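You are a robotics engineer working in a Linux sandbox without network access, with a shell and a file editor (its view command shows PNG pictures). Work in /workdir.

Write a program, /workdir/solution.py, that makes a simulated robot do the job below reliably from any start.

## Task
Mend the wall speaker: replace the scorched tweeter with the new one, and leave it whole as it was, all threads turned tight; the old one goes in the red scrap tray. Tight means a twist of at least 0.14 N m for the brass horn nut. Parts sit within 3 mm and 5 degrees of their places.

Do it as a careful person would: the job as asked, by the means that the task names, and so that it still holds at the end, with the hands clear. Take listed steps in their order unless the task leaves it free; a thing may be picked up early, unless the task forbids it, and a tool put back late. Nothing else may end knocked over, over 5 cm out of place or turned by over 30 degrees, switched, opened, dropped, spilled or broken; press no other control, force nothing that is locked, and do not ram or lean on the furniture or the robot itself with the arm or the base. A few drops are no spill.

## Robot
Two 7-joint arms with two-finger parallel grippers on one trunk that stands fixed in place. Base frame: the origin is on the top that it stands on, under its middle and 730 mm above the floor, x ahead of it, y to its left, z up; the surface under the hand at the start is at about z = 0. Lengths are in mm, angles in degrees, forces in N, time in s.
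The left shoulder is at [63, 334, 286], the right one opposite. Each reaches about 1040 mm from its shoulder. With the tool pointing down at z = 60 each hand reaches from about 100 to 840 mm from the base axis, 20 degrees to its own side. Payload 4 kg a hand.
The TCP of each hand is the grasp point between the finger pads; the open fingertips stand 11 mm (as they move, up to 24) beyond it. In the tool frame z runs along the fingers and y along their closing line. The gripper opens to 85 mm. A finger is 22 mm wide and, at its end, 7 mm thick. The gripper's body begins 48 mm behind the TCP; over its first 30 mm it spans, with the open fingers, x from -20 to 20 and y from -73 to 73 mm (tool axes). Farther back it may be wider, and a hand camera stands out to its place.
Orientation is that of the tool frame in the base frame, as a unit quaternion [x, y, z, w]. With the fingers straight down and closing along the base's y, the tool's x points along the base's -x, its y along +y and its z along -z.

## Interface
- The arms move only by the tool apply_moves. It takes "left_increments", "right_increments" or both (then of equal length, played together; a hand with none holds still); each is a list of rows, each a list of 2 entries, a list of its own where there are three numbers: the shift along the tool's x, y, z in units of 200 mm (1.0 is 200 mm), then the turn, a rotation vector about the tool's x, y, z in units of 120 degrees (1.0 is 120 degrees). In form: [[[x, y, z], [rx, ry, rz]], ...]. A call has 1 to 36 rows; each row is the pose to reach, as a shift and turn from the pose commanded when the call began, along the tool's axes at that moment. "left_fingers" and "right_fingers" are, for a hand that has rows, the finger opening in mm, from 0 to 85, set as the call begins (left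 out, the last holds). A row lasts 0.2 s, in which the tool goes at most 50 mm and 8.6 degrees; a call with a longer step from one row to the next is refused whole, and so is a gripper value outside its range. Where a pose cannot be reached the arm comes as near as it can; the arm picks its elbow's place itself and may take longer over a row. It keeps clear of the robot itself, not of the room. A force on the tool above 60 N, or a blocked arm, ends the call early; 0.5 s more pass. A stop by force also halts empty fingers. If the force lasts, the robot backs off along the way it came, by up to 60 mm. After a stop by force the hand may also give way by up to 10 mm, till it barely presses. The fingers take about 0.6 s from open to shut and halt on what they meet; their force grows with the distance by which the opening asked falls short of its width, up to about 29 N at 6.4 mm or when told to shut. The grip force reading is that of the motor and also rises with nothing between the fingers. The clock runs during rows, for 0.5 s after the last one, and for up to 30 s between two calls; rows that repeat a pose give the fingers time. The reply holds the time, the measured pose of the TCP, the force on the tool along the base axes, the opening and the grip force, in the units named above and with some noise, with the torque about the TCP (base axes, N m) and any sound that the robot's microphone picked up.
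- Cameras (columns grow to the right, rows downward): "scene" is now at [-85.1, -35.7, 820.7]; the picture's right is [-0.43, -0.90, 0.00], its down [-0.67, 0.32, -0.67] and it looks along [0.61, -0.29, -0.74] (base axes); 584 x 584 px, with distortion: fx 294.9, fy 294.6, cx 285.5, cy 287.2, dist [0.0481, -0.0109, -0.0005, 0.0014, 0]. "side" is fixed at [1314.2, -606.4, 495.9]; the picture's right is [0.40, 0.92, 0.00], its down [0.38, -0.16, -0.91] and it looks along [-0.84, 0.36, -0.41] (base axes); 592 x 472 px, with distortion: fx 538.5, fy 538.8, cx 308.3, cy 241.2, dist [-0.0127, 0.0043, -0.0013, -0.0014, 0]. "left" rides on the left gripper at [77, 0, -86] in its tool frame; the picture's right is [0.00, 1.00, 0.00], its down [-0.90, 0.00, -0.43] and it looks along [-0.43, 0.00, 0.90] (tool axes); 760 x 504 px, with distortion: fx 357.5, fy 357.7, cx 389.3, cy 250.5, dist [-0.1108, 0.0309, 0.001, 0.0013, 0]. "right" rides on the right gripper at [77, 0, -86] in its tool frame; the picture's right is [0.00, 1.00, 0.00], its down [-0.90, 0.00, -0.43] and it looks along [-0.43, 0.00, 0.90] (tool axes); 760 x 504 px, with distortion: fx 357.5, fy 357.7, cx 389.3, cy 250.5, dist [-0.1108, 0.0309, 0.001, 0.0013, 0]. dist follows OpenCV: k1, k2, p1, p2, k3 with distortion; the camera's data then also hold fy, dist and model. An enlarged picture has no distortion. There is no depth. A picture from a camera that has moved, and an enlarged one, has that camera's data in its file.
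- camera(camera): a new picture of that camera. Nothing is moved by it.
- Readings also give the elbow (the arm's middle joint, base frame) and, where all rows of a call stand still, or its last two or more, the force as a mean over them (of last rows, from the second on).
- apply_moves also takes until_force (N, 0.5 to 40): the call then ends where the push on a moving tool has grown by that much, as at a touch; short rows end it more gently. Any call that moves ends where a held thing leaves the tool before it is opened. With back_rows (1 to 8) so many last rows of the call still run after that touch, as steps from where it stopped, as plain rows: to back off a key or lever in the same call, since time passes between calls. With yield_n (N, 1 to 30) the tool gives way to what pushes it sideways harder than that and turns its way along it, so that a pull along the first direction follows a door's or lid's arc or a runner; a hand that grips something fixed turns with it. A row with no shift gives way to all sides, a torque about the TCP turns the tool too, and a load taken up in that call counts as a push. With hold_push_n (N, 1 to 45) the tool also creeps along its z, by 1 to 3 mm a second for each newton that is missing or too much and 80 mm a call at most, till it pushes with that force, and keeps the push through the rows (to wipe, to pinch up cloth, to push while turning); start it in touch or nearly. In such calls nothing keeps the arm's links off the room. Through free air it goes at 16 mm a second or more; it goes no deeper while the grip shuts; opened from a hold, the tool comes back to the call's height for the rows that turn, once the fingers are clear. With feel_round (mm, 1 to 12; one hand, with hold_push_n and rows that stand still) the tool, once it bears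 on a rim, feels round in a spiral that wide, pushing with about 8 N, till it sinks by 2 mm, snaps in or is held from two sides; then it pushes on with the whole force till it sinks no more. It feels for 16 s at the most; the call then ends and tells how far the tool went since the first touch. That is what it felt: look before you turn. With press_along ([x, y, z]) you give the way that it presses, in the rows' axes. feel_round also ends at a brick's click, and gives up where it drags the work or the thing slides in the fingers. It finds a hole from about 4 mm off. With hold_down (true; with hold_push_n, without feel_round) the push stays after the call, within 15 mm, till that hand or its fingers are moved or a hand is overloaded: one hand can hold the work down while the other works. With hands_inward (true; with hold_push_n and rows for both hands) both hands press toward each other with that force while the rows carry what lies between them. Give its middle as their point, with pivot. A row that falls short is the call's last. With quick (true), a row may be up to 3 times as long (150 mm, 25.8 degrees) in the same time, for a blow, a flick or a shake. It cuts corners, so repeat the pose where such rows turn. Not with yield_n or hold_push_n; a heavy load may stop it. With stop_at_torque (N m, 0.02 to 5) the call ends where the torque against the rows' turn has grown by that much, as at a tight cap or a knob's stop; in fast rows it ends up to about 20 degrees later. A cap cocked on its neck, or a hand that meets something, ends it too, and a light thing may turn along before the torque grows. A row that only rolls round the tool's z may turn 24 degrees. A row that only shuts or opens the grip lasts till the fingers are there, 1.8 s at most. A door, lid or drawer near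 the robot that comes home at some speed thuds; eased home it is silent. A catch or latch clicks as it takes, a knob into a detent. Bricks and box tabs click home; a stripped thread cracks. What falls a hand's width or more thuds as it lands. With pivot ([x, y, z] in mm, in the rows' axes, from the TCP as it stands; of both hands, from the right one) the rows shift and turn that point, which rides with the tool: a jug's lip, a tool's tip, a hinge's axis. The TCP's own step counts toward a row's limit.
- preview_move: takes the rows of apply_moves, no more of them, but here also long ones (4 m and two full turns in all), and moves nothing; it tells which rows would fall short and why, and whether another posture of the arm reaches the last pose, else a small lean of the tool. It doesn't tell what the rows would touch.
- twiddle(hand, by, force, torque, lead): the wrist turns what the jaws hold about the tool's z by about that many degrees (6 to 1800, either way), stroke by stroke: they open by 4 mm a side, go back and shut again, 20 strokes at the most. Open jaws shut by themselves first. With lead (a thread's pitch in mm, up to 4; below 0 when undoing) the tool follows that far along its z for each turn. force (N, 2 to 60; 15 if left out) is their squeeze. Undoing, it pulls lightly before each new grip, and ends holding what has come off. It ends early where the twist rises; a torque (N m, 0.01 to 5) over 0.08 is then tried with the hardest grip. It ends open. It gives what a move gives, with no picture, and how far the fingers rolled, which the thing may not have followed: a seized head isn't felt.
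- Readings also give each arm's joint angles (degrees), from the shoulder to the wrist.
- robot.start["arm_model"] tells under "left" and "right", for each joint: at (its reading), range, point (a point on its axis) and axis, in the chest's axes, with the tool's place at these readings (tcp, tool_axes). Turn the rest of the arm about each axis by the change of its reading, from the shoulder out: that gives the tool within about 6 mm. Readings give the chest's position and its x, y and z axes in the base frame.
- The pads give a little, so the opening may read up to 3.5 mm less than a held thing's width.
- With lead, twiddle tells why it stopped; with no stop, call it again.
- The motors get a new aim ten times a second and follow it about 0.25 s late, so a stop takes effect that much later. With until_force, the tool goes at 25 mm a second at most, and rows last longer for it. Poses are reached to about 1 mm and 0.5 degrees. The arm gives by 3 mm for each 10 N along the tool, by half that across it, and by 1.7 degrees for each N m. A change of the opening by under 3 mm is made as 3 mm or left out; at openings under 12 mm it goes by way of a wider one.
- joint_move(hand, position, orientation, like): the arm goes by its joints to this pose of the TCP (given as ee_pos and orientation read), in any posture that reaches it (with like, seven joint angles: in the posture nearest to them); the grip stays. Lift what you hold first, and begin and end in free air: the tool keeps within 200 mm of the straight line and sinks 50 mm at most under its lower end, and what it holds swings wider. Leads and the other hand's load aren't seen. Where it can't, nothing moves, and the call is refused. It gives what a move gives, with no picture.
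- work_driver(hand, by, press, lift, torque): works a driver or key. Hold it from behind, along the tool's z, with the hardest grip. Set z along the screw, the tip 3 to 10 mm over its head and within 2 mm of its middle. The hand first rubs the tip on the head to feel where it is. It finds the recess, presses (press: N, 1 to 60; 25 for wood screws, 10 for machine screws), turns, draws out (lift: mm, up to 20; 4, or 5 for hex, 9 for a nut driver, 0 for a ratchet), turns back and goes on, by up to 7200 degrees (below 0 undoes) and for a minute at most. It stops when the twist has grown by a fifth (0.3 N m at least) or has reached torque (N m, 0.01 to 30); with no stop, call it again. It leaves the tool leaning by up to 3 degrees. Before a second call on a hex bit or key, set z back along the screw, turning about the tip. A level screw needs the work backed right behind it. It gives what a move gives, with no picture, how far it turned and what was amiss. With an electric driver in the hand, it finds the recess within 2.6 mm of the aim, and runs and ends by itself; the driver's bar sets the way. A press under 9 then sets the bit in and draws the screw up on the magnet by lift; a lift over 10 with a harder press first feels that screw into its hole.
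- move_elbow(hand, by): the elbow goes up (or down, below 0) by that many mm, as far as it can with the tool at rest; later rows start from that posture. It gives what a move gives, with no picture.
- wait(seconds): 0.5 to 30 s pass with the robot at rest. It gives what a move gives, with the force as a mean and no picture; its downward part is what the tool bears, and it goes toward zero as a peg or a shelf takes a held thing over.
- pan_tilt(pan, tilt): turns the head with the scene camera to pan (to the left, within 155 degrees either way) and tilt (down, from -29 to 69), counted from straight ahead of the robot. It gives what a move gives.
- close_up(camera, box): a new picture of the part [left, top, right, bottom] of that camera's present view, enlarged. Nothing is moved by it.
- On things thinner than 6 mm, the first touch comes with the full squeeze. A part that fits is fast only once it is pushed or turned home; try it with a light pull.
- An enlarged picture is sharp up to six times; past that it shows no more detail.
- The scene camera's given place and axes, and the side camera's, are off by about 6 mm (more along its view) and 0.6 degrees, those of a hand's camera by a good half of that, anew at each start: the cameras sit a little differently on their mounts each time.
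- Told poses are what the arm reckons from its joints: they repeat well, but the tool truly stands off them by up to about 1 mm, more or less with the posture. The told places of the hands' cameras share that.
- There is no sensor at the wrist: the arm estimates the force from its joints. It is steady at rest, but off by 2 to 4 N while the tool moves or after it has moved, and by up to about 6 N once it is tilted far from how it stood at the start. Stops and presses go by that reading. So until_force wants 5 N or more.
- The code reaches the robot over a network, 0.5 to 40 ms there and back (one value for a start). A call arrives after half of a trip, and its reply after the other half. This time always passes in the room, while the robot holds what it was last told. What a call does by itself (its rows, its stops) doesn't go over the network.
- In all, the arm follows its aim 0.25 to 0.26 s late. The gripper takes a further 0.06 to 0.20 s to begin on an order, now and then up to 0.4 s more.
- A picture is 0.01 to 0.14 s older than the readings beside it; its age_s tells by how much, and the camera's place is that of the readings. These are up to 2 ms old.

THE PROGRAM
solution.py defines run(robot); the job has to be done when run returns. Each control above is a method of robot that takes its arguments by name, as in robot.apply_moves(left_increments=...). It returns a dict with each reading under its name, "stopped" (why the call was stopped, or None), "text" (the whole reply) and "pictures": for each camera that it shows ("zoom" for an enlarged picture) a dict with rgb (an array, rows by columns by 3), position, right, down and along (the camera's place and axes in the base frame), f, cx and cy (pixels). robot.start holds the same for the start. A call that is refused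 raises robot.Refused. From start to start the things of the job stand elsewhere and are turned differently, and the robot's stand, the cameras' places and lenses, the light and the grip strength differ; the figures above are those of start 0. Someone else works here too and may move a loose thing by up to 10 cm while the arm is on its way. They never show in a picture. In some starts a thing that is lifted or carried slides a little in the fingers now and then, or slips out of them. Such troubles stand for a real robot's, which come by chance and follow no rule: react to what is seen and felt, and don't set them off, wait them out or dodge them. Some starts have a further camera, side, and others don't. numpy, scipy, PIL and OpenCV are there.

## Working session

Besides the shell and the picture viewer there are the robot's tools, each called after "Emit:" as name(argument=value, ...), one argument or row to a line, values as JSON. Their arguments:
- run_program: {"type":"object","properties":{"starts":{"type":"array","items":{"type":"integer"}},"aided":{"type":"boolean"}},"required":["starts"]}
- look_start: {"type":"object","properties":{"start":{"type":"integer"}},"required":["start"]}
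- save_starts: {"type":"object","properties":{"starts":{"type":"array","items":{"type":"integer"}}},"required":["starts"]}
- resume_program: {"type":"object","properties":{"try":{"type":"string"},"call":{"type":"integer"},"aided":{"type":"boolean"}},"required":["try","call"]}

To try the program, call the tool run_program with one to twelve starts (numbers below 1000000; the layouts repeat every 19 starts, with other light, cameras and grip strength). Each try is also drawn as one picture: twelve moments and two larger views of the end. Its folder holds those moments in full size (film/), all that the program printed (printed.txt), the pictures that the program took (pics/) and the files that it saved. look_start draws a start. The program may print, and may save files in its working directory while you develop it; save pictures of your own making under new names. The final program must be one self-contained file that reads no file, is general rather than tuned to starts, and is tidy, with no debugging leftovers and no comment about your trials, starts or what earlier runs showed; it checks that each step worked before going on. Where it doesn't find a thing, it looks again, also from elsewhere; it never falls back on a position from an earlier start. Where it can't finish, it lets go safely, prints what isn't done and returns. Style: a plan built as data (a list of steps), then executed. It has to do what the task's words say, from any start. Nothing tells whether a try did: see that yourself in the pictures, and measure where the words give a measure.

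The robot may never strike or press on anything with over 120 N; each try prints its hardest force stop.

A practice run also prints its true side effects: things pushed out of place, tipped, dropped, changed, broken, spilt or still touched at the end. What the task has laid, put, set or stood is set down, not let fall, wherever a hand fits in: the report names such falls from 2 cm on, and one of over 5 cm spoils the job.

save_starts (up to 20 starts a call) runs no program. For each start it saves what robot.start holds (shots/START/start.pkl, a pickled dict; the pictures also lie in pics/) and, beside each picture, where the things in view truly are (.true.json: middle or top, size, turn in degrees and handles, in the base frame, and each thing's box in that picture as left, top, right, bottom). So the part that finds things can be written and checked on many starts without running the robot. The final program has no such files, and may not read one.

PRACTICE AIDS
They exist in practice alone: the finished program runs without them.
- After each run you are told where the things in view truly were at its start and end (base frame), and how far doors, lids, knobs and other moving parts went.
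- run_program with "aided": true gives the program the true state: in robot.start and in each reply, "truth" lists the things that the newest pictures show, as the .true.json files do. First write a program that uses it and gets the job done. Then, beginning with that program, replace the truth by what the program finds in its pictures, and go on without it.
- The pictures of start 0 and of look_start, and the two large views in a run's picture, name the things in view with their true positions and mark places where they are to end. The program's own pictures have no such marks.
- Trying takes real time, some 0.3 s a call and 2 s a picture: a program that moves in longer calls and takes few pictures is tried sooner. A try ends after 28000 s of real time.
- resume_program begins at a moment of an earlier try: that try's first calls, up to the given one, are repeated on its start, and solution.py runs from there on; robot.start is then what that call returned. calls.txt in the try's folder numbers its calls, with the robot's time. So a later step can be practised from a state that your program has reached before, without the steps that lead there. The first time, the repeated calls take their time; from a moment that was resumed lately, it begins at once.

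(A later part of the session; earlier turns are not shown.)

View /tmp/side.png

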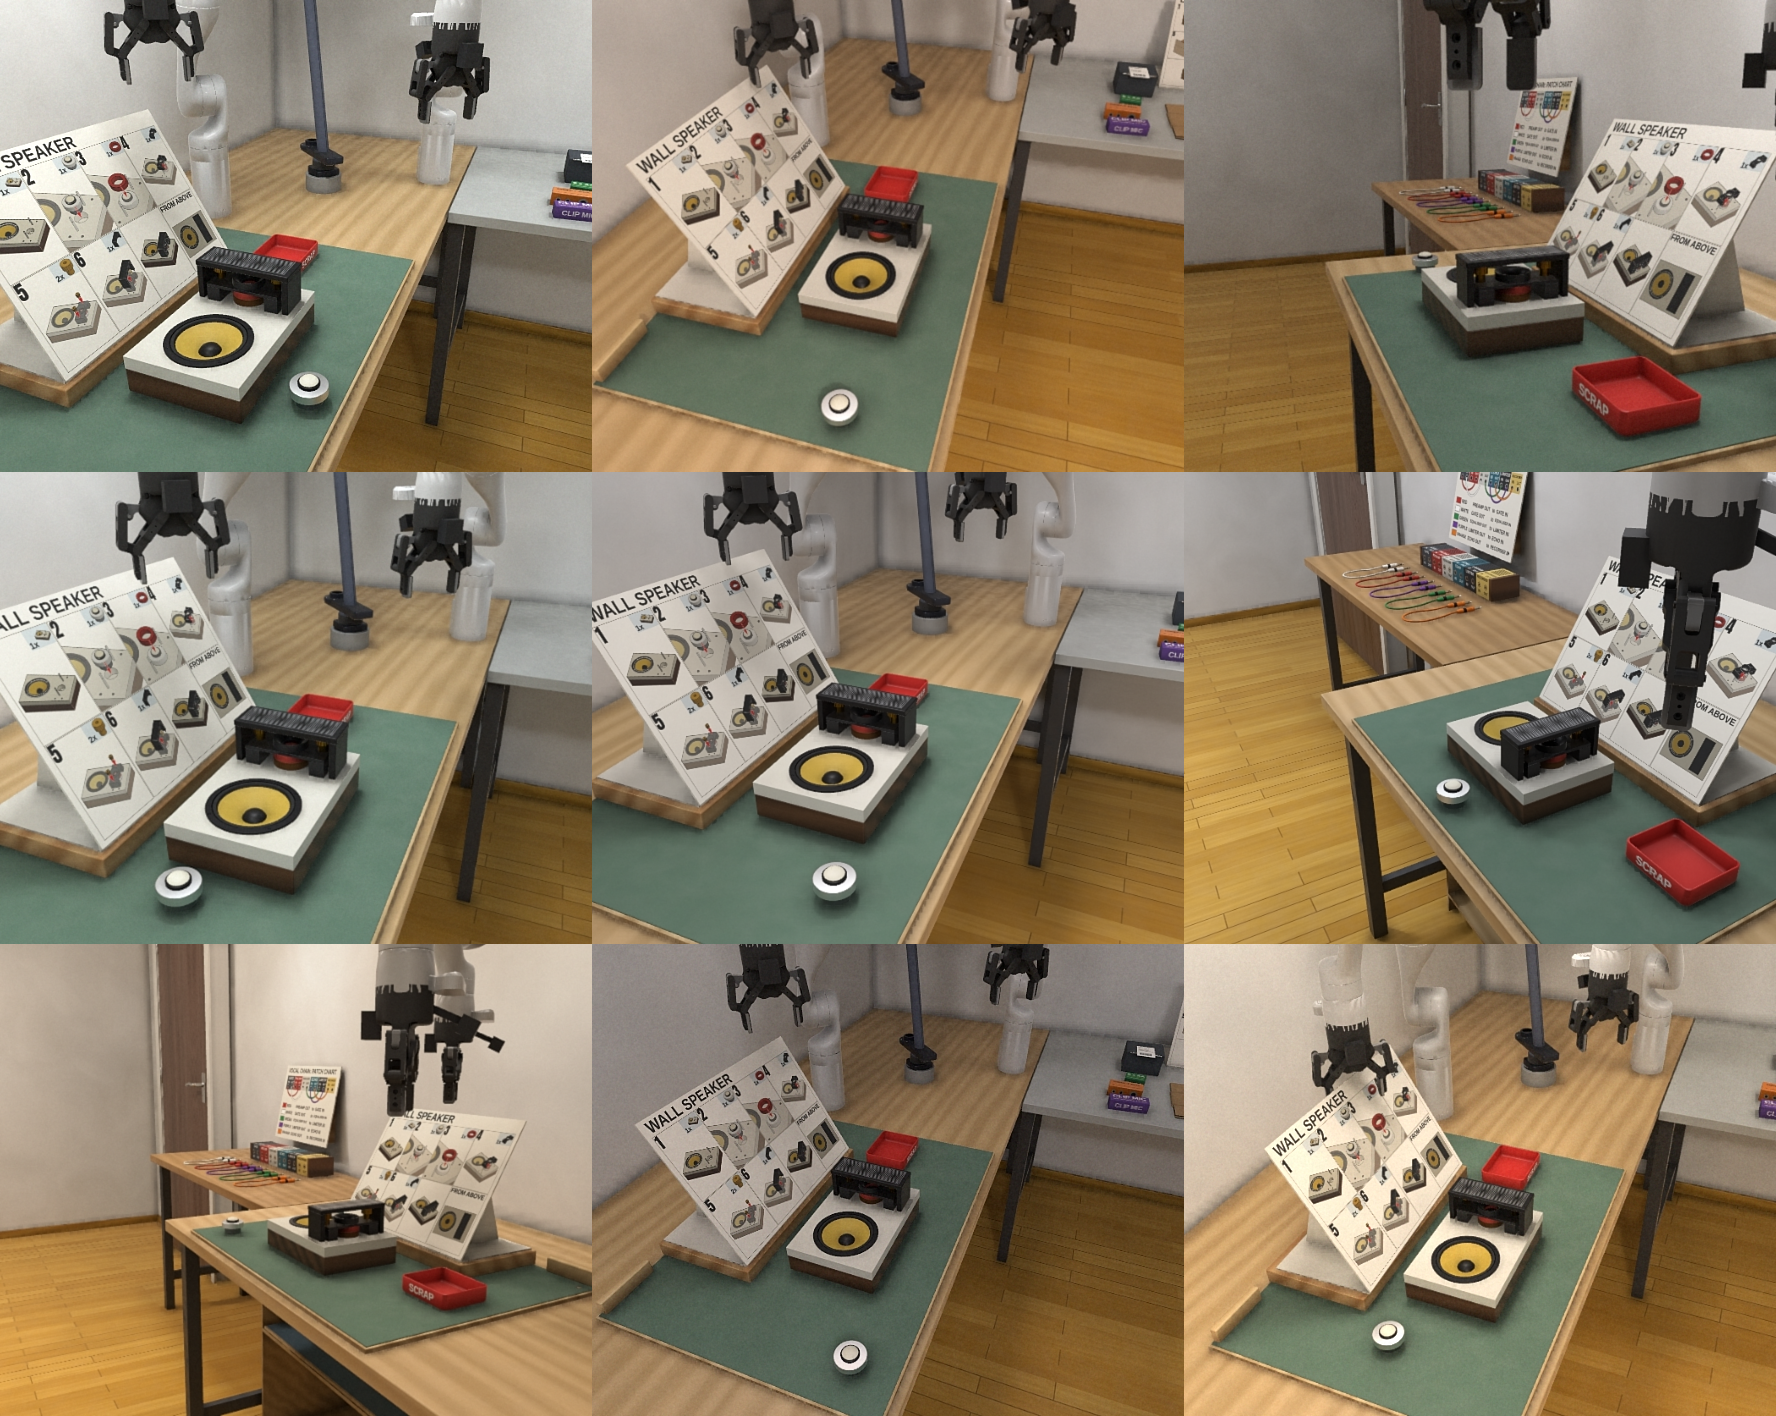

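```bash
mkdir -p /workdir/dev; cd /workdir; cat > dev/lib0.py <<'E'
import numpy as np, math, pickle
from scipy.spatial.transform import Rotation as Rot
from PIL import Image

def down(yaw):
    """tool z down, tool x along the heading yaw"""
    a=math.radians(yaw); x=np.array([math.cos(a),math.sin(a),0]); z=np.array([0,0,-1.])
    return np.column_stack([x,np.cross(z,x),z])
def rot(axis,deg):
    axis=np.array(axis,float); return Rot.from_rotvec(axis/np.linalg.norm(axis)*math.radians(deg)).as_matrix()
class Arm:
    def __init__(s,robot,hand='right'):
        s.r=robot; s.h=hand; s.last=robot.start; s.sync()
    def sync(s):
        s.p=np.array(s.last[s.h+'_ee_pos'],float); s.R=Rot.from_quat(s.last[s.h+'_orientation']).as_matrix()
    def show(s,tag=''):
        l=s.last; h=s.h
        print(tag,'t',l['time'],'p',l[h+'_ee_pos'],'F',l[h+'_contact_force'],'T',l[h+'_torque'],'o',l[h+'_opening'],'g',l[h+'_gripper_force'],'q',l[h+'_joint angles'],'stop',l['stopped'],list(l['pictures']))
    def go(s,p=None,R=None,fingers=None,step=35,turn=7,hold=0,tag='',**kw):
        p=s.p if p is None else np.array(p,float); R=s.R if R is None else R
        d=s.R.T@(p-s.p); w=Rot.from_matrix(s.R.T@R).as_rotvec(degrees=True)
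        n=max(1,math.ceil(np.linalg.norm(d)/step),math.ceil(np.linalg.norm(w)/turn))
        if n+hold>36:
            s.go(s.p+(p-s.p)/2,s.R@Rot.from_rotvec(w/2,degrees=True).as_matrix(),fingers,step,turn,0,tag,**kw)
            return s.go(p,R,fingers,step,turn,hold,tag,**kw)
        rows=[[(d*min(k,n)/n/200).tolist(),(w*min(k,n)/n/120).tolist()] for k in range(1,n+1+hold)]
        a={s.h+'_increments':rows}
        if fingers is not None: a[s.h+'_fingers']=fingers
        s.last=s.r.apply_moves(**a,**kw)
        if s.last['stopped'] or 'hold_push_n' in kw or 'yield_n' in kw: s.sync(); print(s.last['text'])
        else: s.p,s.R=p,R
        s.show(tag)
        return s.last
    def cam(s,name,cam=None,box=None):
        cam=cam or s.h
        if box is None: r=s.r.camera(camera=cam); pic=r['pictures'][cam]
        else: r=s.r.close_up(camera=cam,box=box); pic=r['pictures']['zoom']
        Image.fromarray(pic['rgb']).save(name+'.png')
        pickle.dump(r,open(name+'.pkl','wb'))
        return pic
    def view(s,target,dist,R):
        """put the camera so that it looks at target from dist"""
        along=R@np.array([-0.43,0,0.903]); c=np.array(target)-dist*along
        s.go(c-R@np.array([77,0,-86.]),R)
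E
cat > dev/t1.py <<'E'
def run(robot):
    a=Arm(robot)
    a.cam('leaf_side','side',[0,100,240,390])
    a.go([500,-400,400])
    print(a.last['text'])
    a.go([615,-406,330],down(135))
    a.view([615,-406,100],300,down(135)); a.cam('v1'); a.cam('v1z',box=[270,170,510,330])
    R=down(135)@rot([0,1,0],-35)
    print(R)
    a.view([615,-406,100],260,R); a.cam('v2'); a.cam('v2z',box=[250,160,530,340])
    a.go([615,-406,330],down(135))
    R=down(45)@rot([0,1,0],-25)
    a.view([500,-560,170],400,R); a.cam('v3'); a.cam('v3z',box=[150,90,390,340]); a.cam('v3y',box=[390,90,630,340])
E
cat dev/lib0.py dev/t1.py > solution.py
```

```text
(no output)
```

Emit:
run_program(
  starts=[0],
)

```text
start 0: the program ran to its end; ended at 11 s after 14 calls; force stops 0; side effects: none; picture: runs/002_start0/film.png
truly, at the start (base frame, mm): new tweeter middle [801.0, -387.0, 29.0], turned 81.0 degrees; tweeter spacer ring middle [615.0, -406.0, 88.0], turned 135.0 degrees; horn plate middle [615.0, -406.0, 90.0], turned 135.0 degrees; brass horn nut middle [649.0, -372.0, 110.0], turned 135.0 degrees; brass horn nut middle [581.0, -440.0, 110.0], turned 135.0 degrees; tweeter guard middle [615.0, -406.0, 98.0], turned 135.0 degrees; scorched tweeter middle [615.0, -406.0, 73.0], turned 135.0 degrees; horn scrap top [408.0, -271.0, 14.0], turned 135.0 degrees; speaker leaflet middle [466.0, -595.0, 173.0], turned 135.0 degrees; repair work board middle [581.0, -479.0, 20.0], turned 135.0 degrees; red scrap tray middle [408.0, -271.0, 25.0], turned 135.0 degrees; wall speaker middle [663.0, -454.0, 61.0], turned 135.0 degrees
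truly, at the end (base frame, mm): new tweeter middle [801.0, -387.0, 29.0], turned 81.0 degrees; tweeter spacer ring middle [615.0, -406.0, 88.0], turned 135.0 degrees; horn plate middle [615.0, -406.0, 90.0], turned 135.0 degrees; brass horn nut middle [649.0, -372.0, 110.0], turned 135.0 degrees; brass horn nut middle [581.0, -440.0, 110.0], turned 135.0 degrees; tweeter guard middle [615.0, -406.0, 98.0], turned 135.0 degrees; scorched tweeter middle [615.0, -406.0, 73.0], turned 135.0 degrees; horn scrap top [408.0, -271.0, 14.0], turned 135.0 degrees; wall speaker middle [663.0, -454.0, 61.0], turned 135.0 degrees; speaker leaflet middle [466.0, -595.0, 173.0], turned 135.0 degrees; repair work board middle [581.0, -479.0, 20.0], turned 135.0 degrees; red scrap tray middle [408.0, -271.0, 25.0], turned 135.0 degrees
 t 2.2 p [499.5, -401.0, 399.9] F [0.2, -0.4, -0.4] T [-0.12, -0.26, 0.02] o 85.2 g 0.0 q [12.6, 19.4, 34.2, 68.3, -10.8, 95.3, -160.8] stop None []
time: 2.2
left_ee_pos: [542.9, -16.8, 308.5]
left_orientation: [0.0, 1.0, 0.0, 0.0]
left_contact_force: [0.2, -0.1, -0.3]
left_torque: [0.03, 0.01, 0.0]
left_opening: 85.2
left_gripper_force: 0.0
left_joint angles: [33.2, 42.1, -6.4, 44.6, 4.3, 93.4, 142.3]
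left_elbow: [299.0, 179.9, 599.0]
right_ee_pos: [499.5, -401.0, 399.9]
right_orientation: [-0.001, 1.0, 0.0, 0.0]
right_contact_force: [0.2, -0.4, -0.4]
right_torque: [-0.12, -0.26, 0.02]
right_opening: 85.2
right_gripper_force: 0.0
right_joint angles: [12.6, 19.4, 34.2, 68.3, -10.8, 95.3, -160.8]
right_elbow: [201.1, -304.9, 681.2]
right joints allow a turn about the tool's z of: [20.0, -360.0]
chest position: [0.1, -0.1, 285.8]
chest axes: [[1.0, 0.0, 0.0], [0.0, 1.0, 0.0], [0.0, 0.0, 1.0]]
head pan, tilt: [-25.5, 47.7]
 t 4.5 p [601.3, -406.9, 336.8] F [0.8, 0.5, -0.3] T [-0.04, -0.08, -0.1] o 85.2 g 0.1 q [21.5, 57.7, 104.0, 56.7, -67.8, 117.5, -175.4] stop None []
 t 6.2 p [562.1, -373.6, 291.7] F [0.5, -0.6, -0.1] T [-0.08, -0.07, 0.06] o 85.2 g 0.0 q [33.4, 56.2, 100.5, 74.9, -58.8, 106.9, -170.7] stop None []
[[-0.57922797  0.70710678  0.40557979]
 [ 0.57922797  0.70710678 -0.40557979]
 [-0.57357644  0.         -0.81915204]]
 t 8.1 p [514.3, -333.2, 208.4] F [1.1, 0.8, -0.9] T [0.03, 0.13, -0.22] o 85.2 g 0.0 q [69.0, 74.5, 117.2, 121.8, -74.2, 70.4, -159.4] stop None []
 t 10.3 p [601.6, -406.0, 336.4] F [-0.1, 0.3, -0.3] T [-0.07, -0.21, 0.09] o 85.2 g 0.2 q [21.5, 57.8, 104.0, 56.5, -68.0, 117.6, -175.4] stop None []
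 t 11.0 p [601.5, -406.9, 336.7] F [-0.5, -0.2, -0.4] T [-0.24, -0.36, 0.14] o 85.2 g 0.1 q [21.8, 57.7, 104.2, 57.1, -68.0, 117.3, -175.5] stop None []
```

```bash
cd /workdir/runs/002_start0; ls . pics film; cat calls.txt | cut -c1-200; python3 -c "
from PIL import Image
import glob
for f in sorted(glob.glob('*.png')): print(f,Image.open(f).size)"
```

```text
.:
calls.txt
film
film.png
leaf_side.pkl
leaf_side.png
pics
printed.txt
solution.py
v1.pkl
v1.png
v1z.pkl
v1z.png
v2.pkl
v2.png
v2z.pkl
v2z.png
v3.pkl
v3.png
v3y.pkl
v3y.png
v3z.pkl
v3z.png

film:
00_0s.png
01_0s.png
02_6s.png
03_6s.png
04_6s.png
05_6s.png
06_11s.png
07_11s.png
08_11s.png
09_11s.png
10_11s.png
11_11s.png

pics:
000_left.json
000_left.png
000_right.json
000_right.png
000_scene.json
000_scene.png
000_side.json
000_side.png
001_zoom.json
001_zoom.png
006_right.json
006_right.png
007_zoom.json
007_zoom.png
009_right.json
009_right.png
010_zoom.json
010_zoom.png
013_right.json
013_right.png
014_zoom.json
014_zoom.png
016_zoom.json
016_zoom.png
1 0.1 s close_up
2 2.2 s apply_moves
3 4.5 s apply_moves
4 6.2 s apply_moves
5 6.2 s camera
6 6.4 s close_up
7 8.1 s apply_moves
8 8.1 s camera
9 8.3 s close_up
10 10.3 s apply_moves
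11 11.0 s apply_moves
12 11.0 s camera
13 11.2 s close_up
14 11.4 s close_up
film.png (1280, 1000)
leaf_side.png (592, 476)
v1.png (760, 504)
v1z.png (760, 505)
v2.png (760, 504)
v2z.png (760, 505)
v3.png (760, 504)
v3y.png (760, 505)
v3z.png (760, 505)
```

View /workdir/runs/002_start0/leaf_side.png

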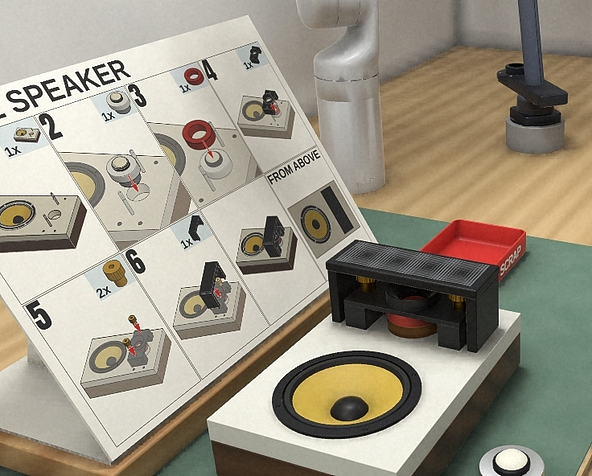

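View /workdir/runs/002_start0/v2z.png

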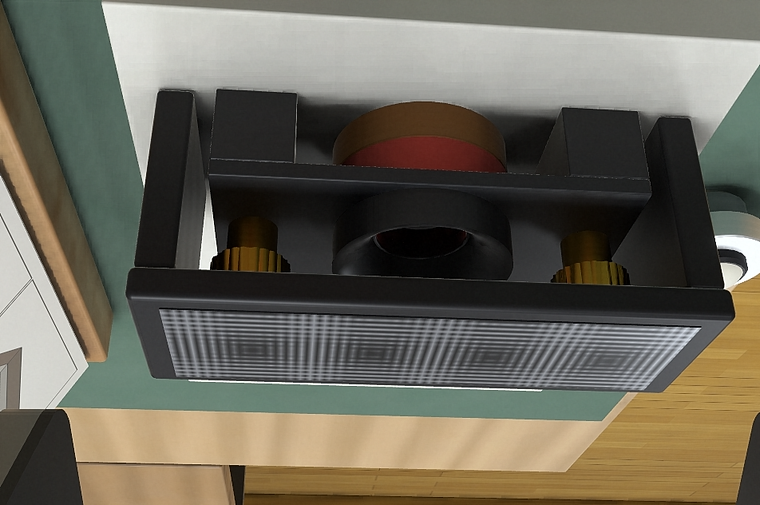

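```bash
cd /workdir; python3 -c "
from PIL import Image
W=Image.new('RGB',(1350,1000))
for i,s in enumerate([8,14]):
    W.paste(Image.open(f'shots/{s}/pics/000_side.png'),(0,500*i))
    W.paste(Image.open(f'shots/{s}/pics/000_right.png'),(592,500*i))
W.save('/tmp/a.png')
import pickle
for s in range(19):
    st=pickle.load(open(f'shots/{s}/start.pkl','rb'))
    p=st['pictures']['right']
    print(s,st['right_orientation'],st['right_joint angles'],st['right_contact_force'],st['right_elbow'],p['rgb'].shape,p['f'],p['cx'],p['cy'],p['dist'])
"
```

```text
0 [-0.002, 1.0, 0.0, 0.0] [7.6, 9.0, 37.5, 84.8, -5.4, 88.1, -150.1] [0.0, 0.0, 0.0] [130.0, -326.9, 700.9] (504, 760, 3) 357.5 389.3 250.5 [-0.1108  0.0309  0.001   0.0013  0.    ]
1 [0.001, 1.0, 0.0, 0.0] [4.8, 8.9, 36.8, 96.3, -5.5, 76.6, -147.3] [0.0, 0.0, 0.0] [128.9, -330.9, 701.0] (504, 760, 3) 357.5 389.3 250.5 [-0.1108  0.0309  0.001   0.0013  0.    ]
2 [0.0, 1.0, 0.0, 0.0] [89.3, -41.0, 53.3, 123.2, 31.8, 85.1, 133.0] [0.0, 0.0, 0.0] [64.9, -602.3, 607.0] (504, 760, 3) 357.5 389.3 250.5 [-0.1108  0.0309  0.001   0.0013  0.    ]
3 [0.001, 1.0, -0.001, 0.001] [5.2, 24.8, 46.6, 78.6, -17.9, 83.9, -139.5] [0.0, 0.0, 0.0] [241.1, -321.0, 665.9] (504, 760, 3) 357.5 389.3 250.5 [-0.1108  0.0309  0.001   0.0013  0.    ]
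4 [0.0, 1.0, -0.001, 0.001] [2.0, 18.3, 41.0, 84.6, -12.0, 81.5, -140.7] [0.0, 0.0, 0.0] [197.0, -332.2, 684.0] (504, 760, 3) 357.5 389.3 250.5 [-0.1108  0.0309  0.001   0.0013  0.    ]
5 [0.0, 1.0, 0.0, 0.0] [-81.5, -20.6, -47.6, 115.0, -15.3, 79.6, -141.4] [0.0, 0.0, 0.0] [30.0, -179.9, 678.0] (504, 760, 3) 357.5 389.3 250.5 [-0.1108  0.0309  0.001   0.0013  0.    ]
6 [-0.001, 1.0, -0.001, 0.0] [29.0, 15.5, 64.6, 88.8, -13.9, 84.6, -143.8] [0.0, 0.0, 0.0] [168.2, -281.1, 690.0] (504, 760, 3) 357.5 389.3 250.5 [-0.1108  0.0309  0.001   0.0013  0.    ]
7 [0.0, 1.0, 0.0, 0.0] [0.4, 12.2, 37.2, 81.5, -7.4, 88.7, -143.6] [0.0, 0.0, 0.0] [153.2, -336.0, 696.0] (504, 760, 3) 357.5 389.3 250.5 [-0.1108  0.0309  0.001   0.0013  0.    ]
8 [-0.001, 1.0, 0.001, -0.002] [-24.3, 18.6, 17.5, 90.6, -5.7, 71.8, -137.2] [0.0, 0.1, -1.5] [181.9, -390.9, 683.9] (504, 760, 3) 357.5 389.3 250.5 [-0.1108  0.0309  0.001   0.0013  0.    ]
9 [0.0, 1.0, 0.0, 0.001] [6.0, 8.4, 36.8, 88.4, -5.1, 84.8, -149.0] [0.0, 0.0, 0.0] [126.0, -329.8, 702.1] (504, 760, 3) 357.5 389.3 250.5 [-0.1108  0.0309  0.001   0.0013  0.    ]
10 [0.0, 1.0, 0.0, -0.001] [4.1, 10.8, 36.9, 102.4, -6.9, 69.2, -145.2] [0.0, 0.0, 0.0] [143.0, -330.9, 698.1] (504, 760, 3) 357.5 389.3 250.5 [-0.1108  0.0309  0.001   0.0013  0.    ]
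11 [-0.001, 1.0, 0.0, 0.0] [-9.0, 6.1, 26.1, 92.8, -2.7, 81.8, -144.5] [0.0, 0.0, 0.0] [106.0, -343.1, 704.1] (504, 760, 3) 357.5 389.3 250.5 [-0.1108  0.0309  0.001   0.0013  0.    ]
12 [0.0, 1.0, 0.0, 0.0] [21.4, 12.2, 55.6, 93.1, -10.1, 80.1, -144.6] [0.0, 0.0, 0.0] [151.0, -303.0, 695.9] (504, 760, 3) 357.5 389.3 250.5 [-0.1108  0.0309  0.001   0.0013  0.    ]
13 [-0.001, 1.0, 0.001, 0.0] [4.0, 18.1, 42.4, 84.2, -12.2, 82.4, -141.3] [0.0, 0.0, 0.0] [195.1, -328.0, 685.0] (504, 760, 3) 357.5 389.3 250.5 [-0.1108  0.0309  0.001   0.0013  0.    ]
14 [-0.001, 1.0, -0.001, 0.0] [-30.6, 22.5, 12.7, 82.5, -4.9, 75.5, -136.3] [-0.2, 0.1, 1.1] [197.1, -416.9, 674.0] (504, 760, 3) 357.5 389.3 250.5 [-0.1108  0.0309  0.001   0.0013  0.    ]
15 [0.0, 1.0, 0.0, 0.001] [-9.6, 6.8, 26.2, 91.7, -3.0, 82.1, -144.0] [0.0, 0.0, 0.0] [111.0, -345.1, 703.2] (504, 760, 3) 357.5 389.3 250.5 [-0.1108  0.0309  0.001   0.0013  0.    ]
16 [-0.001, 1.0, 0.0, 0.0] [-0.2, 27.8, 41.8, 76.9, -18.3, 82.0, -138.8] [0.0, 0.0, 0.0] [260.0, -338.1, 655.9] (504, 760, 3) 357.5 389.3 250.5 [-0.1108  0.0309  0.001   0.0013  0.    ]
17 [0.0, 1.0, -0.001, 0.0] [-13.8, 12.7, 30.7, 79.7, -6.5, 89.2, -136.1] [0.0, 0.0, 0.0] [152.1, -359.0, 696.1] (504, 760, 3) 357.5 389.3 250.5 [-0.1108  0.0309  0.001   0.0013  0.    ]
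18 [0.0, 1.0, 0.0, 0.0] [-6.5, 23.9, 33.9, 82.1, -13.4, 78.0, -139.1] [0.0, 0.0, 0.0] [231.8, -355.9, 668.9] (504, 760, 3) 357.5 389.3 250.5 [-0.1108  0.0309  0.001   0.0013  0.    ]
```

View /tmp/a.png

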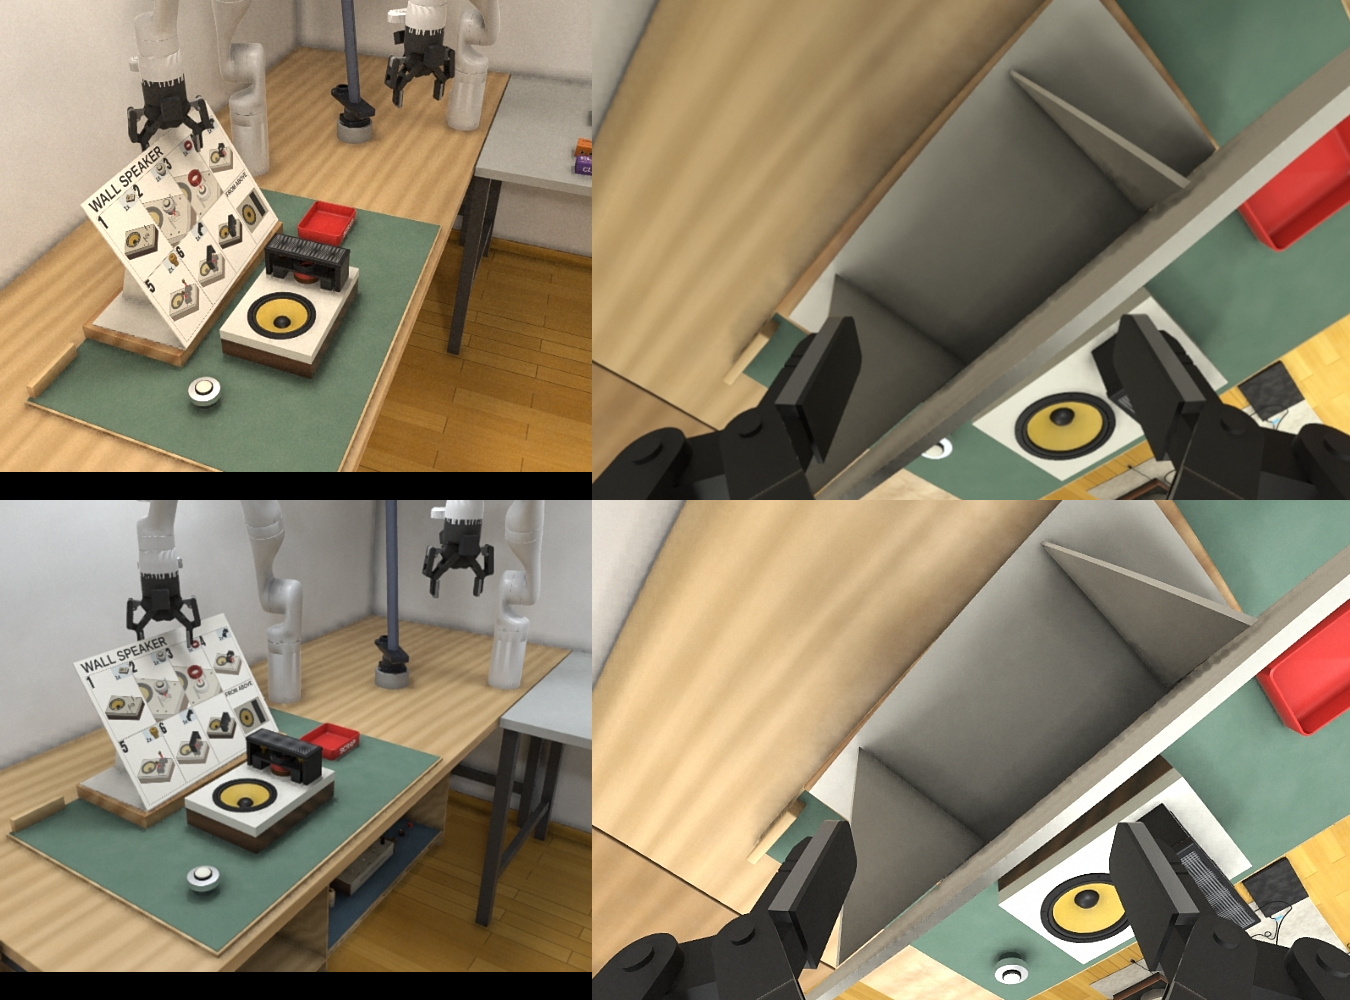

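```bash
cd /workdir; cat >> dev/lib0.py <<'E'
S0=np.array([615.,-406.,0]); RS=rot([0,0,1],135)
def S(x,y,z): return S0+RS@np.array([x,y,z],float)
def planar(p,R):
    w=np.array(p)-309.5*R[:,2]-np.array([60,-330,285.8])
    az=math.degrees(math.atan2(w[1],w[0])); r=math.hypot(w[0],w[1]); d=min(np.linalg.norm(w),734)
    q2=90-math.degrees(math.atan2(w[2],r)+math.acos((420.8**2+d*d-314.3**2)/(2*420.8*d)))
    q4=180-math.degrees(math.acos((420.8**2+314.3**2-d*d)/(2*420.8*314.3)))
    yaw=math.degrees(math.atan2(R[1,0],R[0,0]))
    return [az,q2,0,q4,0,180-q2-q4,(yaw-az+180)%360-180]
def jm(a,p,R):
    a.last=a.r.joint_move(hand=a.h,position=list(map(float,p)),orientation=Rot.from_matrix(R).as_quat().tolist(),like=planar(p,R))
    a.p=np.array(p,float); a.R=R; a.show('jm')
def truth(a,*names):
    for t in a.last.get('truth',[]):
        if any(n in t['name'] for n in names): print('   ',{k:v for k,v in t.items() if k!='box'})
E
cat > dev/t1.py <<'E'
def run(robot):
    a=Arm(robot)
    a.go([a.p[0],a.p[1],410])
    D=down(45)
    jm(a,S(0,-50,390),D)
    a.cam('top0')
    a.go(S(0,0,220),D); a.cam('top1')
    a.go(S(0,0,136),D,fingers=70); a.cam('g0')
    a.go(fingers=0,tag='grip'); a.cam('g1')
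    for i in range(5):
        a.go(a.p+[0,0,3],step=1,hold=2,tag='pull'); truth(a,'guard','wall')
    a.go(S(0,0,215)); a.cam('g2')
    a.go(S(130,-100,215),tag='over'); a.cam('g3')
    a.go(S(130,-100,100)); 
    a.go(S(130,-100,80),step=3,until_force=6,tag='down')
    a.go(fingers=70,tag='open'); a.cam('g4')
    a.go(S(130,-100,180)); a.cam('g5')
    a.go(S(0,0,180)); a.cam('n0'); a.cam('n0z',box=[230,110,550,400])
    R=down(-45)@rot([0,1,0],-30)
    a.go(S(-50,0,230),down(-45))
    a.view(S(0,0,95),200,R); a.cam('n1'); a.cam('n1z',box=[230,150,550,350])
    a.go(S(0,0,230),D)
E
cat dev/lib0.py dev/t1.py > solution.py
```

```text
(no output)
```

Emit:
run_program(
  starts=[0],
  aided=true,
)

```text
start 0: the program ran to its end; ended at 45 s after 32 calls; force stops 0; side effects: none; picture: runs/003_start0/film.png
truly, at the start (base frame, mm): new tweeter middle [801.0, -387.0, 29.0], turned 81.0 degrees; tweeter spacer ring middle [615.0, -406.0, 88.0], turned 135.0 degrees; horn plate middle [615.0, -406.0, 90.0], turned 135.0 degrees; brass horn nut middle [649.0, -372.0, 110.0], turned 135.0 degrees; brass horn nut middle [581.0, -440.0, 110.0], turned 135.0 degrees; tweeter guard middle [615.0, -406.0, 98.0], turned 135.0 degrees; scorched tweeter middle [615.0, -406.0, 73.0], turned 135.0 degrees; horn scrap top [408.0, -271.0, 14.0], turned 135.0 degrees; speaker leaflet middle [466.0, -595.0, 173.0], turned 135.0 degrees; repair work board middle [581.0, -479.0, 20.0], turned 135.0 degrees; red scrap tray middle [408.0, -271.0, 25.0], turned 135.0 degrees; wall speaker middle [663.0, -454.0, 61.0], turned 135.0 degrees
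truly, at the end (base frame, mm): new tweeter middle [801.0, -387.0, 29.0], turned 81.0 degrees; tweeter spacer ring middle [615.0, -406.0, 88.0], turned 135.0 degrees; horn plate middle [615.0, -406.0, 90.0], turned 135.0 degrees; brass horn nut middle [649.0, -372.0, 110.0], turned 135.0 degrees; brass horn nut middle [581.0, -440.0, 110.0], turned 135.0 degrees; tweeter guard middle [594.0, -244.0, 47.0], turned 135.0 degrees; scorched tweeter middle [615.0, -406.0, 73.0], turned 135.0 degrees; horn scrap top [408.0, -271.0, 14.0], turned 135.0 degrees; wall speaker middle [663.0, -454.0, 61.0], turned 135.0 degrees; speaker leaflet middle [466.0, -595.0, 173.0], turned 135.0 degrees; repair work board middle [581.0, -479.0, 20.0], turned 135.0 degrees; red scrap tray middle [408.0, -271.0, 25.0], turned 135.0 degrees
3.5 g 28.3 q [-9.2, 38.1, -2.3, 69.0, 1.3, 72.9, 52.3] stop None []
over t 27.2 p [594.1, -243.8, 214.8] F [0.3, 0.0, -0.7] T [-0.2, -0.11, -0.01] o 53.5 g 28.5 q [7.1, 35.6, -3.5, 73.8, 2.1, 70.6, 34.6] stop None []
 t 28.8 p [594.0, -243.3, 99.8] F [-0.8, 0.7, -0.7] T [-0.1, -0.12, 0.07] o 53.5 g 28.9 q [7.9, 42.9, -1.9, 83.2, 1.4, 53.8, 35.1] stop None []
time: 30.9
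left_ee_pos: [543.0, -16.7, 308.4]
left_orientation: [0.0, 1.0, 0.0, 0.0]
left_contact_force: [0.0, -0.6, 0.0]
left_torque: [0.14, -0.05, -0.01]
left_opening: 85.2
left_gripper_force: 0.1
left_joint angles: [33.2, 42.1, -6.5, 44.6, 4.4, 93.4, 142.3]
left_elbow: [299.0, 181.0, 599.2]
right_ee_pos: [593.4, -243.5, 84.7]
right_orientation: [0.923, 0.384, 0.0, -0.001]
right_contact_force: [-1.5, 0.4, -1.2]
right_torque: [-0.09, -0.08, 0.08]
right_opening: 53.5
right_gripper_force: 29.1
right_joint angles: [7.9, 44.1, -1.9, 84.0, 1.5, 51.8, 35.0]
right_elbow: [351.1, -294.9, 587.9]
right joints allow a turn about the tool's z of: [250.0, -180.0]
chest position: [0.1, -0.1, 285.8]
chest axes: [[1.0, 0.0, 0.0], [0.0, 1.0, 0.0], [0.0, 0.0, 1.0]]
head pan, tilt: [-25.5, 47.7]
stopped in row 7 (right hand): the force on the tool changed by as much as was asked; the commanded pose now lies on the row's line, as far along as the tool got
down t 30.9 p [593.4, -243.5, 84.7] F [-1.5, 0.4, -1.2] T [-0.09, -0.08, 0.08] o 53.5 g 29.1 q [7.9, 44.1, -1.9, 84.0, 1.5, 51.8, 35.0] stop stopped in row 7 (right hand): the force on the tool changed by as much as was asked; the commanded pose now lies on the row's line, as far along as the tool got []
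open t 31.8 p [593.5, -243.5, 84.6] F [-1.4, 0.3, -0.4] T [-0.05, -0.09, 0.05] o 70.8 g 0.1 q [7.9, 44.2, -1.9, 84.0, 1.5, 51.8, 35.0] stop None []
 t 33.3 p [593.9, -243.2, 180.0] F [0.4, 1.1, -0.5] T [-0.24, -0.08, 0.1] o 70.8 g 0.2 q [7.6, 37.3, -2.4, 77.4, 1.4, 65.2, 35.0] stop None []
 t 35.0 p [615.3, -406.0, 179.9] F [-0.4, -0.4, -0.4] T [0.08, -0.22, 0.05] o 70.8 g 0.0 q [-9.4, 40.0, -2.3, 72.4, 1.2, 67.7, 52.3] stop None []
 t 38.6 p [650.0, -440.4, 229.9] F [0.0, 0.7, 0.1] T [-0.18, -0.24, -0.02] o 70.8 g 0.0 q [-2.5, 43.8, 18.9, 56.6, -13.0, 81.3, -27.0] stop None []
 t 40.8 p [651.9, -444.1, 183.6] F [0.3, -0.1, 0.7] T [0.17, -0.04, 0.11] o 70.8 g 0.1 q [-18.0, 71.4, -16.0, 11.1, 2.1, 118.0, -34.5] stop None []
 t 44.6 p [608.4, -400.3, 235.3] F [-0.7, 0.2, -0.5] T [-0.08, -0.33, -0.1] o 70.8 g 0.1 q [-21.1, 35.8, -29.0, 74.7, 22.8, 70.0, 35.2] stop None []
```

```bash
cd /workdir/runs/003_start0; head -24 printed.txt | cut -c1-220; cat > /workdir/dev/mont.py <<'E'
import sys
from PIL import Image
# mont.py out cols scale files...
out,cols,sc=sys.argv[1],int(sys.argv[2]),float(sys.argv[3]); ims=[Image.open(f).convert('RGB') for f in sys.argv[4:]]
w=int(max(i.size[0] for i in ims)*sc); h=int(max(i.size[1] for i in ims)*sc)
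W=Image.new('RGB',(w*cols,h*((len(ims)+cols-1)//cols)))
for k,i in enumerate(ims): W.paste(i.resize((int(i.size[0]*sc),int(i.size[1]*sc)),Image.LANCZOS),(w*(k%cols),h*(k//cols)))
W.save(out)
E
python3 /workdir/dev/mont.py /tmp/a.png 2 1 top0.png top1.png g1.png g2.png n0.png n1z.png
```

```text
 t 1.2 p [406.1, -478.2, 410.0] F [-0.6, -0.7, -0.8] T [0.13, -0.09, 0.03] o 85.2 g 0.0 q [7.2, 9.1, 37.7, 79.2, -5.5, 93.5, -150.0] stop None []
jm t 11.9 p [650.0, -371.0, 389.4] F [-0.5, -1.1, -1.1] T [0.18, -0.1, -0.1] o 85.2 g 0.1 q [-4.1, 45.5, -0.5, 22.4, 0.6, 112.0, 48.7] stop None []
 t 13.9 p [615.1, -406.4, 220.5] F [-0.3, -0.1, -0.4] T [0.08, -0.18, -0.08] o 85.2 g 0.0 q [-9.0, 37.9, -1.8, 68.4, 1.0, 73.6, 52.5] stop None []
 t 15.2 p [614.8, -406.2, 136.2] F [-0.1, -0.4, -0.6] T [0.18, -0.44, 0.08] o 70.1 g 0.1 q [-9.1, 42.5, -2.0, 76.1, 1.3, 61.4, 52.2] stop None []
grip t 16.8 p [614.5, -405.9, 135.8] F [0.0, -0.8, -0.6] T [0.13, -0.29, 0.05] o 53.5 g 28.9 q [-9.1, 42.5, -2.0, 76.3, 1.3, 61.2, 52.2] stop None []
pull t 18.6 p [614.9, -406.2, 138.7] F [0.2, -0.2, -1.7] T [-0.03, -0.23, -0.23] o 53.5 g 28.8 q [-9.1, 42.3, -2.0, 76.0, 1.3, 61.7, 52.2] stop None []
    {'name': 'tweeter guard', 'centre': [615.0, -406.0, 101.0], 'size': [54.0, 152.0, 73.0], 'yaw': 135.0, 'tilt': 0, 'foot_top_z': [64.0, 137.0]}
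    {'name': 'wall speaker', 'centre': [663.0, -454.0, 61.0], 'size': [250.0, 170.0, 101.0], 'yaw': 135.0, 'tilt': 0, 'foot_top_z': [10.0, 111.0]}
pull t 20.1 p [614.9, -406.2, 141.8] F [0.8, -0.2, -1.7] T [0.04, 0.02, -0.26] o 53.5 g 28.5 q [-9.1, 42.1, -2.0, 75.7, 1.3, 62.1, 52.2] stop None []
    {'name': 'tweeter guard', 'centre': [615.0, -407.0, 104.0], 'size': [54.0, 152.0, 73.0], 'yaw': 135.0, 'tilt': 0, 'foot_top_z': [67.0, 140.0]}
    {'name': 'wall speaker', 'centre': [663.0, -454.0, 61.0], 'size': [250.0, 170.0, 101.0], 'yaw': 135.0, 'tilt': 0, 'foot_top_z': [10.0, 111.0]}
pull t 21.6 p [614.6, -406.0, 144.7] F [0.5, -0.1, -1.5] T [-0.02, 0.04, -0.02] o 53.5 g 29.1 q [-9.1, 41.9, -2.0, 75.6, 1.3, 62.5, 52.2] stop None []
    {'name': 'tweeter guard', 'centre': [615.0, -406.0, 107.0], 'size': [54.0, 152.0, 73.0], 'yaw': 135.0, 'tilt': 0, 'foot_top_z': [70.0, 143.0]}
    {'name': 'wall speaker', 'centre': [663.0, -454.0, 61.0], 'size': [250.0, 170.0, 101.0], 'yaw': 135.0, 'tilt': 0, 'foot_top_z': [10.0, 111.0]}
pull t 23.1 p [615.2, -406.5, 147.4] F [0.4, 0.2, -1.7] T [-0.01, -0.07, -0.3] o 53.5 g 28.3 q [-9.2, 41.8, -2.0, 75.2, 1.3, 63.0, 52.3] stop None []
    {'name': 'tweeter guard', 'centre': [615.0, -407.0, 109.0], 'size': [54.0, 152.0, 73.0], 'yaw': 135.0, 'tilt': 0, 'foot_top_z': [73.0, 146.0]}
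    {'name': 'wall speaker', 'centre': [663.0, -454.0, 61.0], 'size': [250.0, 170.0, 101.0], 'yaw': 135.0, 'tilt': 0, 'foot_top_z': [10.0, 111.0]}
pull t 24.6 p [614.8, -406.2, 150.5] F [0.5, 0.2, -0.7] T [-0.12, -0.07, -0.12] o 53.5 g 28.5 q [-9.2, 41.6, -2.0, 75.1, 1.3, 63.3, 52.3] stop None []
    {'name': 'tweeter guard', 'centre': [615.0, -407.0, 112.0], 'size': [54.0, 152.0, 73.0], 'yaw': 135.0, 'tilt': 0, 'foot_top_z': [76.0, 149.0]}
    {'name': 'wall speaker', 'centre': [663.0, -454.0, 61.0], 'size': [250.0, 170.0, 101.0], 'yaw': 135.0, 'tilt': 0, 'foot_top_z': [10.0, 111.0]}
 t 25.5 p [614.8, -406.1, 215.2] F [0.6, 0.8, -1.7] T [-0.13, -0.06, -0.06] o 53.5 g 28.3 q [-9.2, 38.1, -2.3, 69.0, 1.3, 72.9, 52.3] stop None []
over t 27.2 p [594.1, -243.8, 214.8] F [0.3, 0.0, -0.7] T [-0.2, -0.11, -0.01] o 53.5 g 28.5 q [7.1, 35.6, -3.5, 73.8, 2.1, 70.6, 34.6] stop None []
 t 28.8 p [594.0, -243.3, 99.8] F [-0.8, 0.7, -0.7] T [-0.1, -0.12, 0.07] o 53.5 g 28.9 q [7.9, 42.9, -1.9, 83.2, 1.4, 53.8, 35.1] stop None []
time: 30.9
```

View /tmp/a.png

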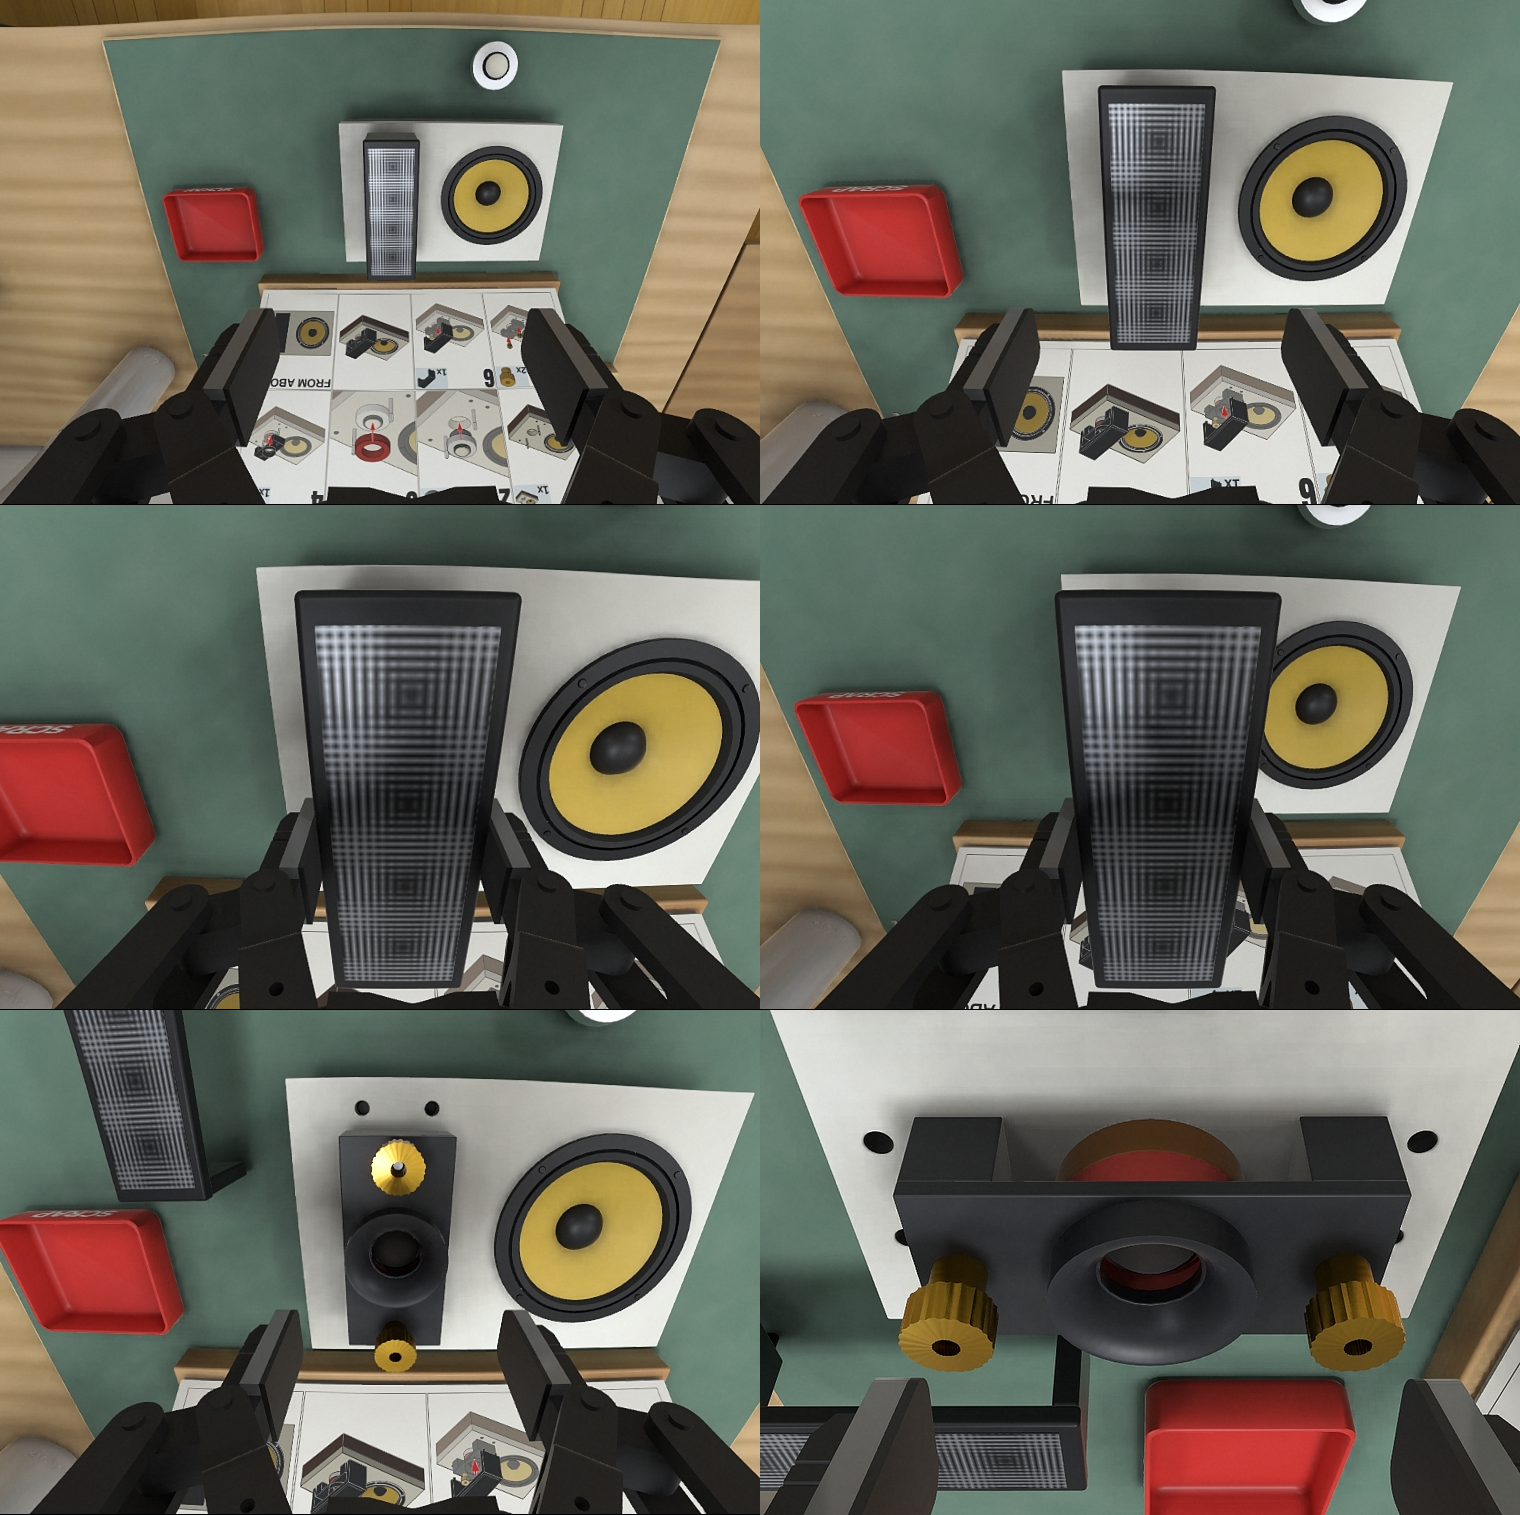

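```bash
cd /workdir; tail -9 runs/003_start0/calls.txt; cat >> dev/lib0.py <<'E'
def tail(r):
    t=r['text'].split('\n'); i=[k for k,l in enumerate(t) if l.startswith('head pan')][0]
    print('   >>',' | '.join(l for l in t[i+1:] if not l.startswith('truth'))[:700], {k:v for k,v in r.items() if not k.startswith(('left','right','chest','head','text','pictures','truth','time','stopped'))})
def tw(a,**kw):
    a.last=a.r.twiddle(hand=a.h,**kw); a.sync(); a.show('tw %s'%kw); tail(a.last); print('   yaw',math.degrees(math.atan2(a.R[1,0],a.R[0,0])))
E
sed -i "s/s.sync(); print(s.last\['text'\])/s.sync(); tail(s.last)/" dev/lib0.py
cat > dev/t1.py <<'E'
def run(robot):
    a=Arm(robot)
    D=down(45)
    a.go(S(0,-48,160),D,fingers=34); a.cam('a0')
    a.go(S(0,-48,134),D); a.cam('a1')
    a.go(fingers=0,tag='grip'); a.cam('a2'); a.cam('a2z',box=[280,200,500,346])
    tw(a,by=-360,force=30,lead=-1.0); a.cam('a3'); truth(a,'nut')
    tw(a,by=-720,force=20,lead=-1.0); a.cam('a4'); truth(a,'nut')
E
cat dev/lib0.py dev/t1.py > solution.py
```

```text
24 33.3 s camera
25 35.0 s apply_moves
26 35.0 s camera
27 35.3 s close_up
28 38.6 s apply_moves
29 40.8 s apply_moves
30 40.8 s camera
31 41.0 s close_up
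32 44.6 s apply_moves
```

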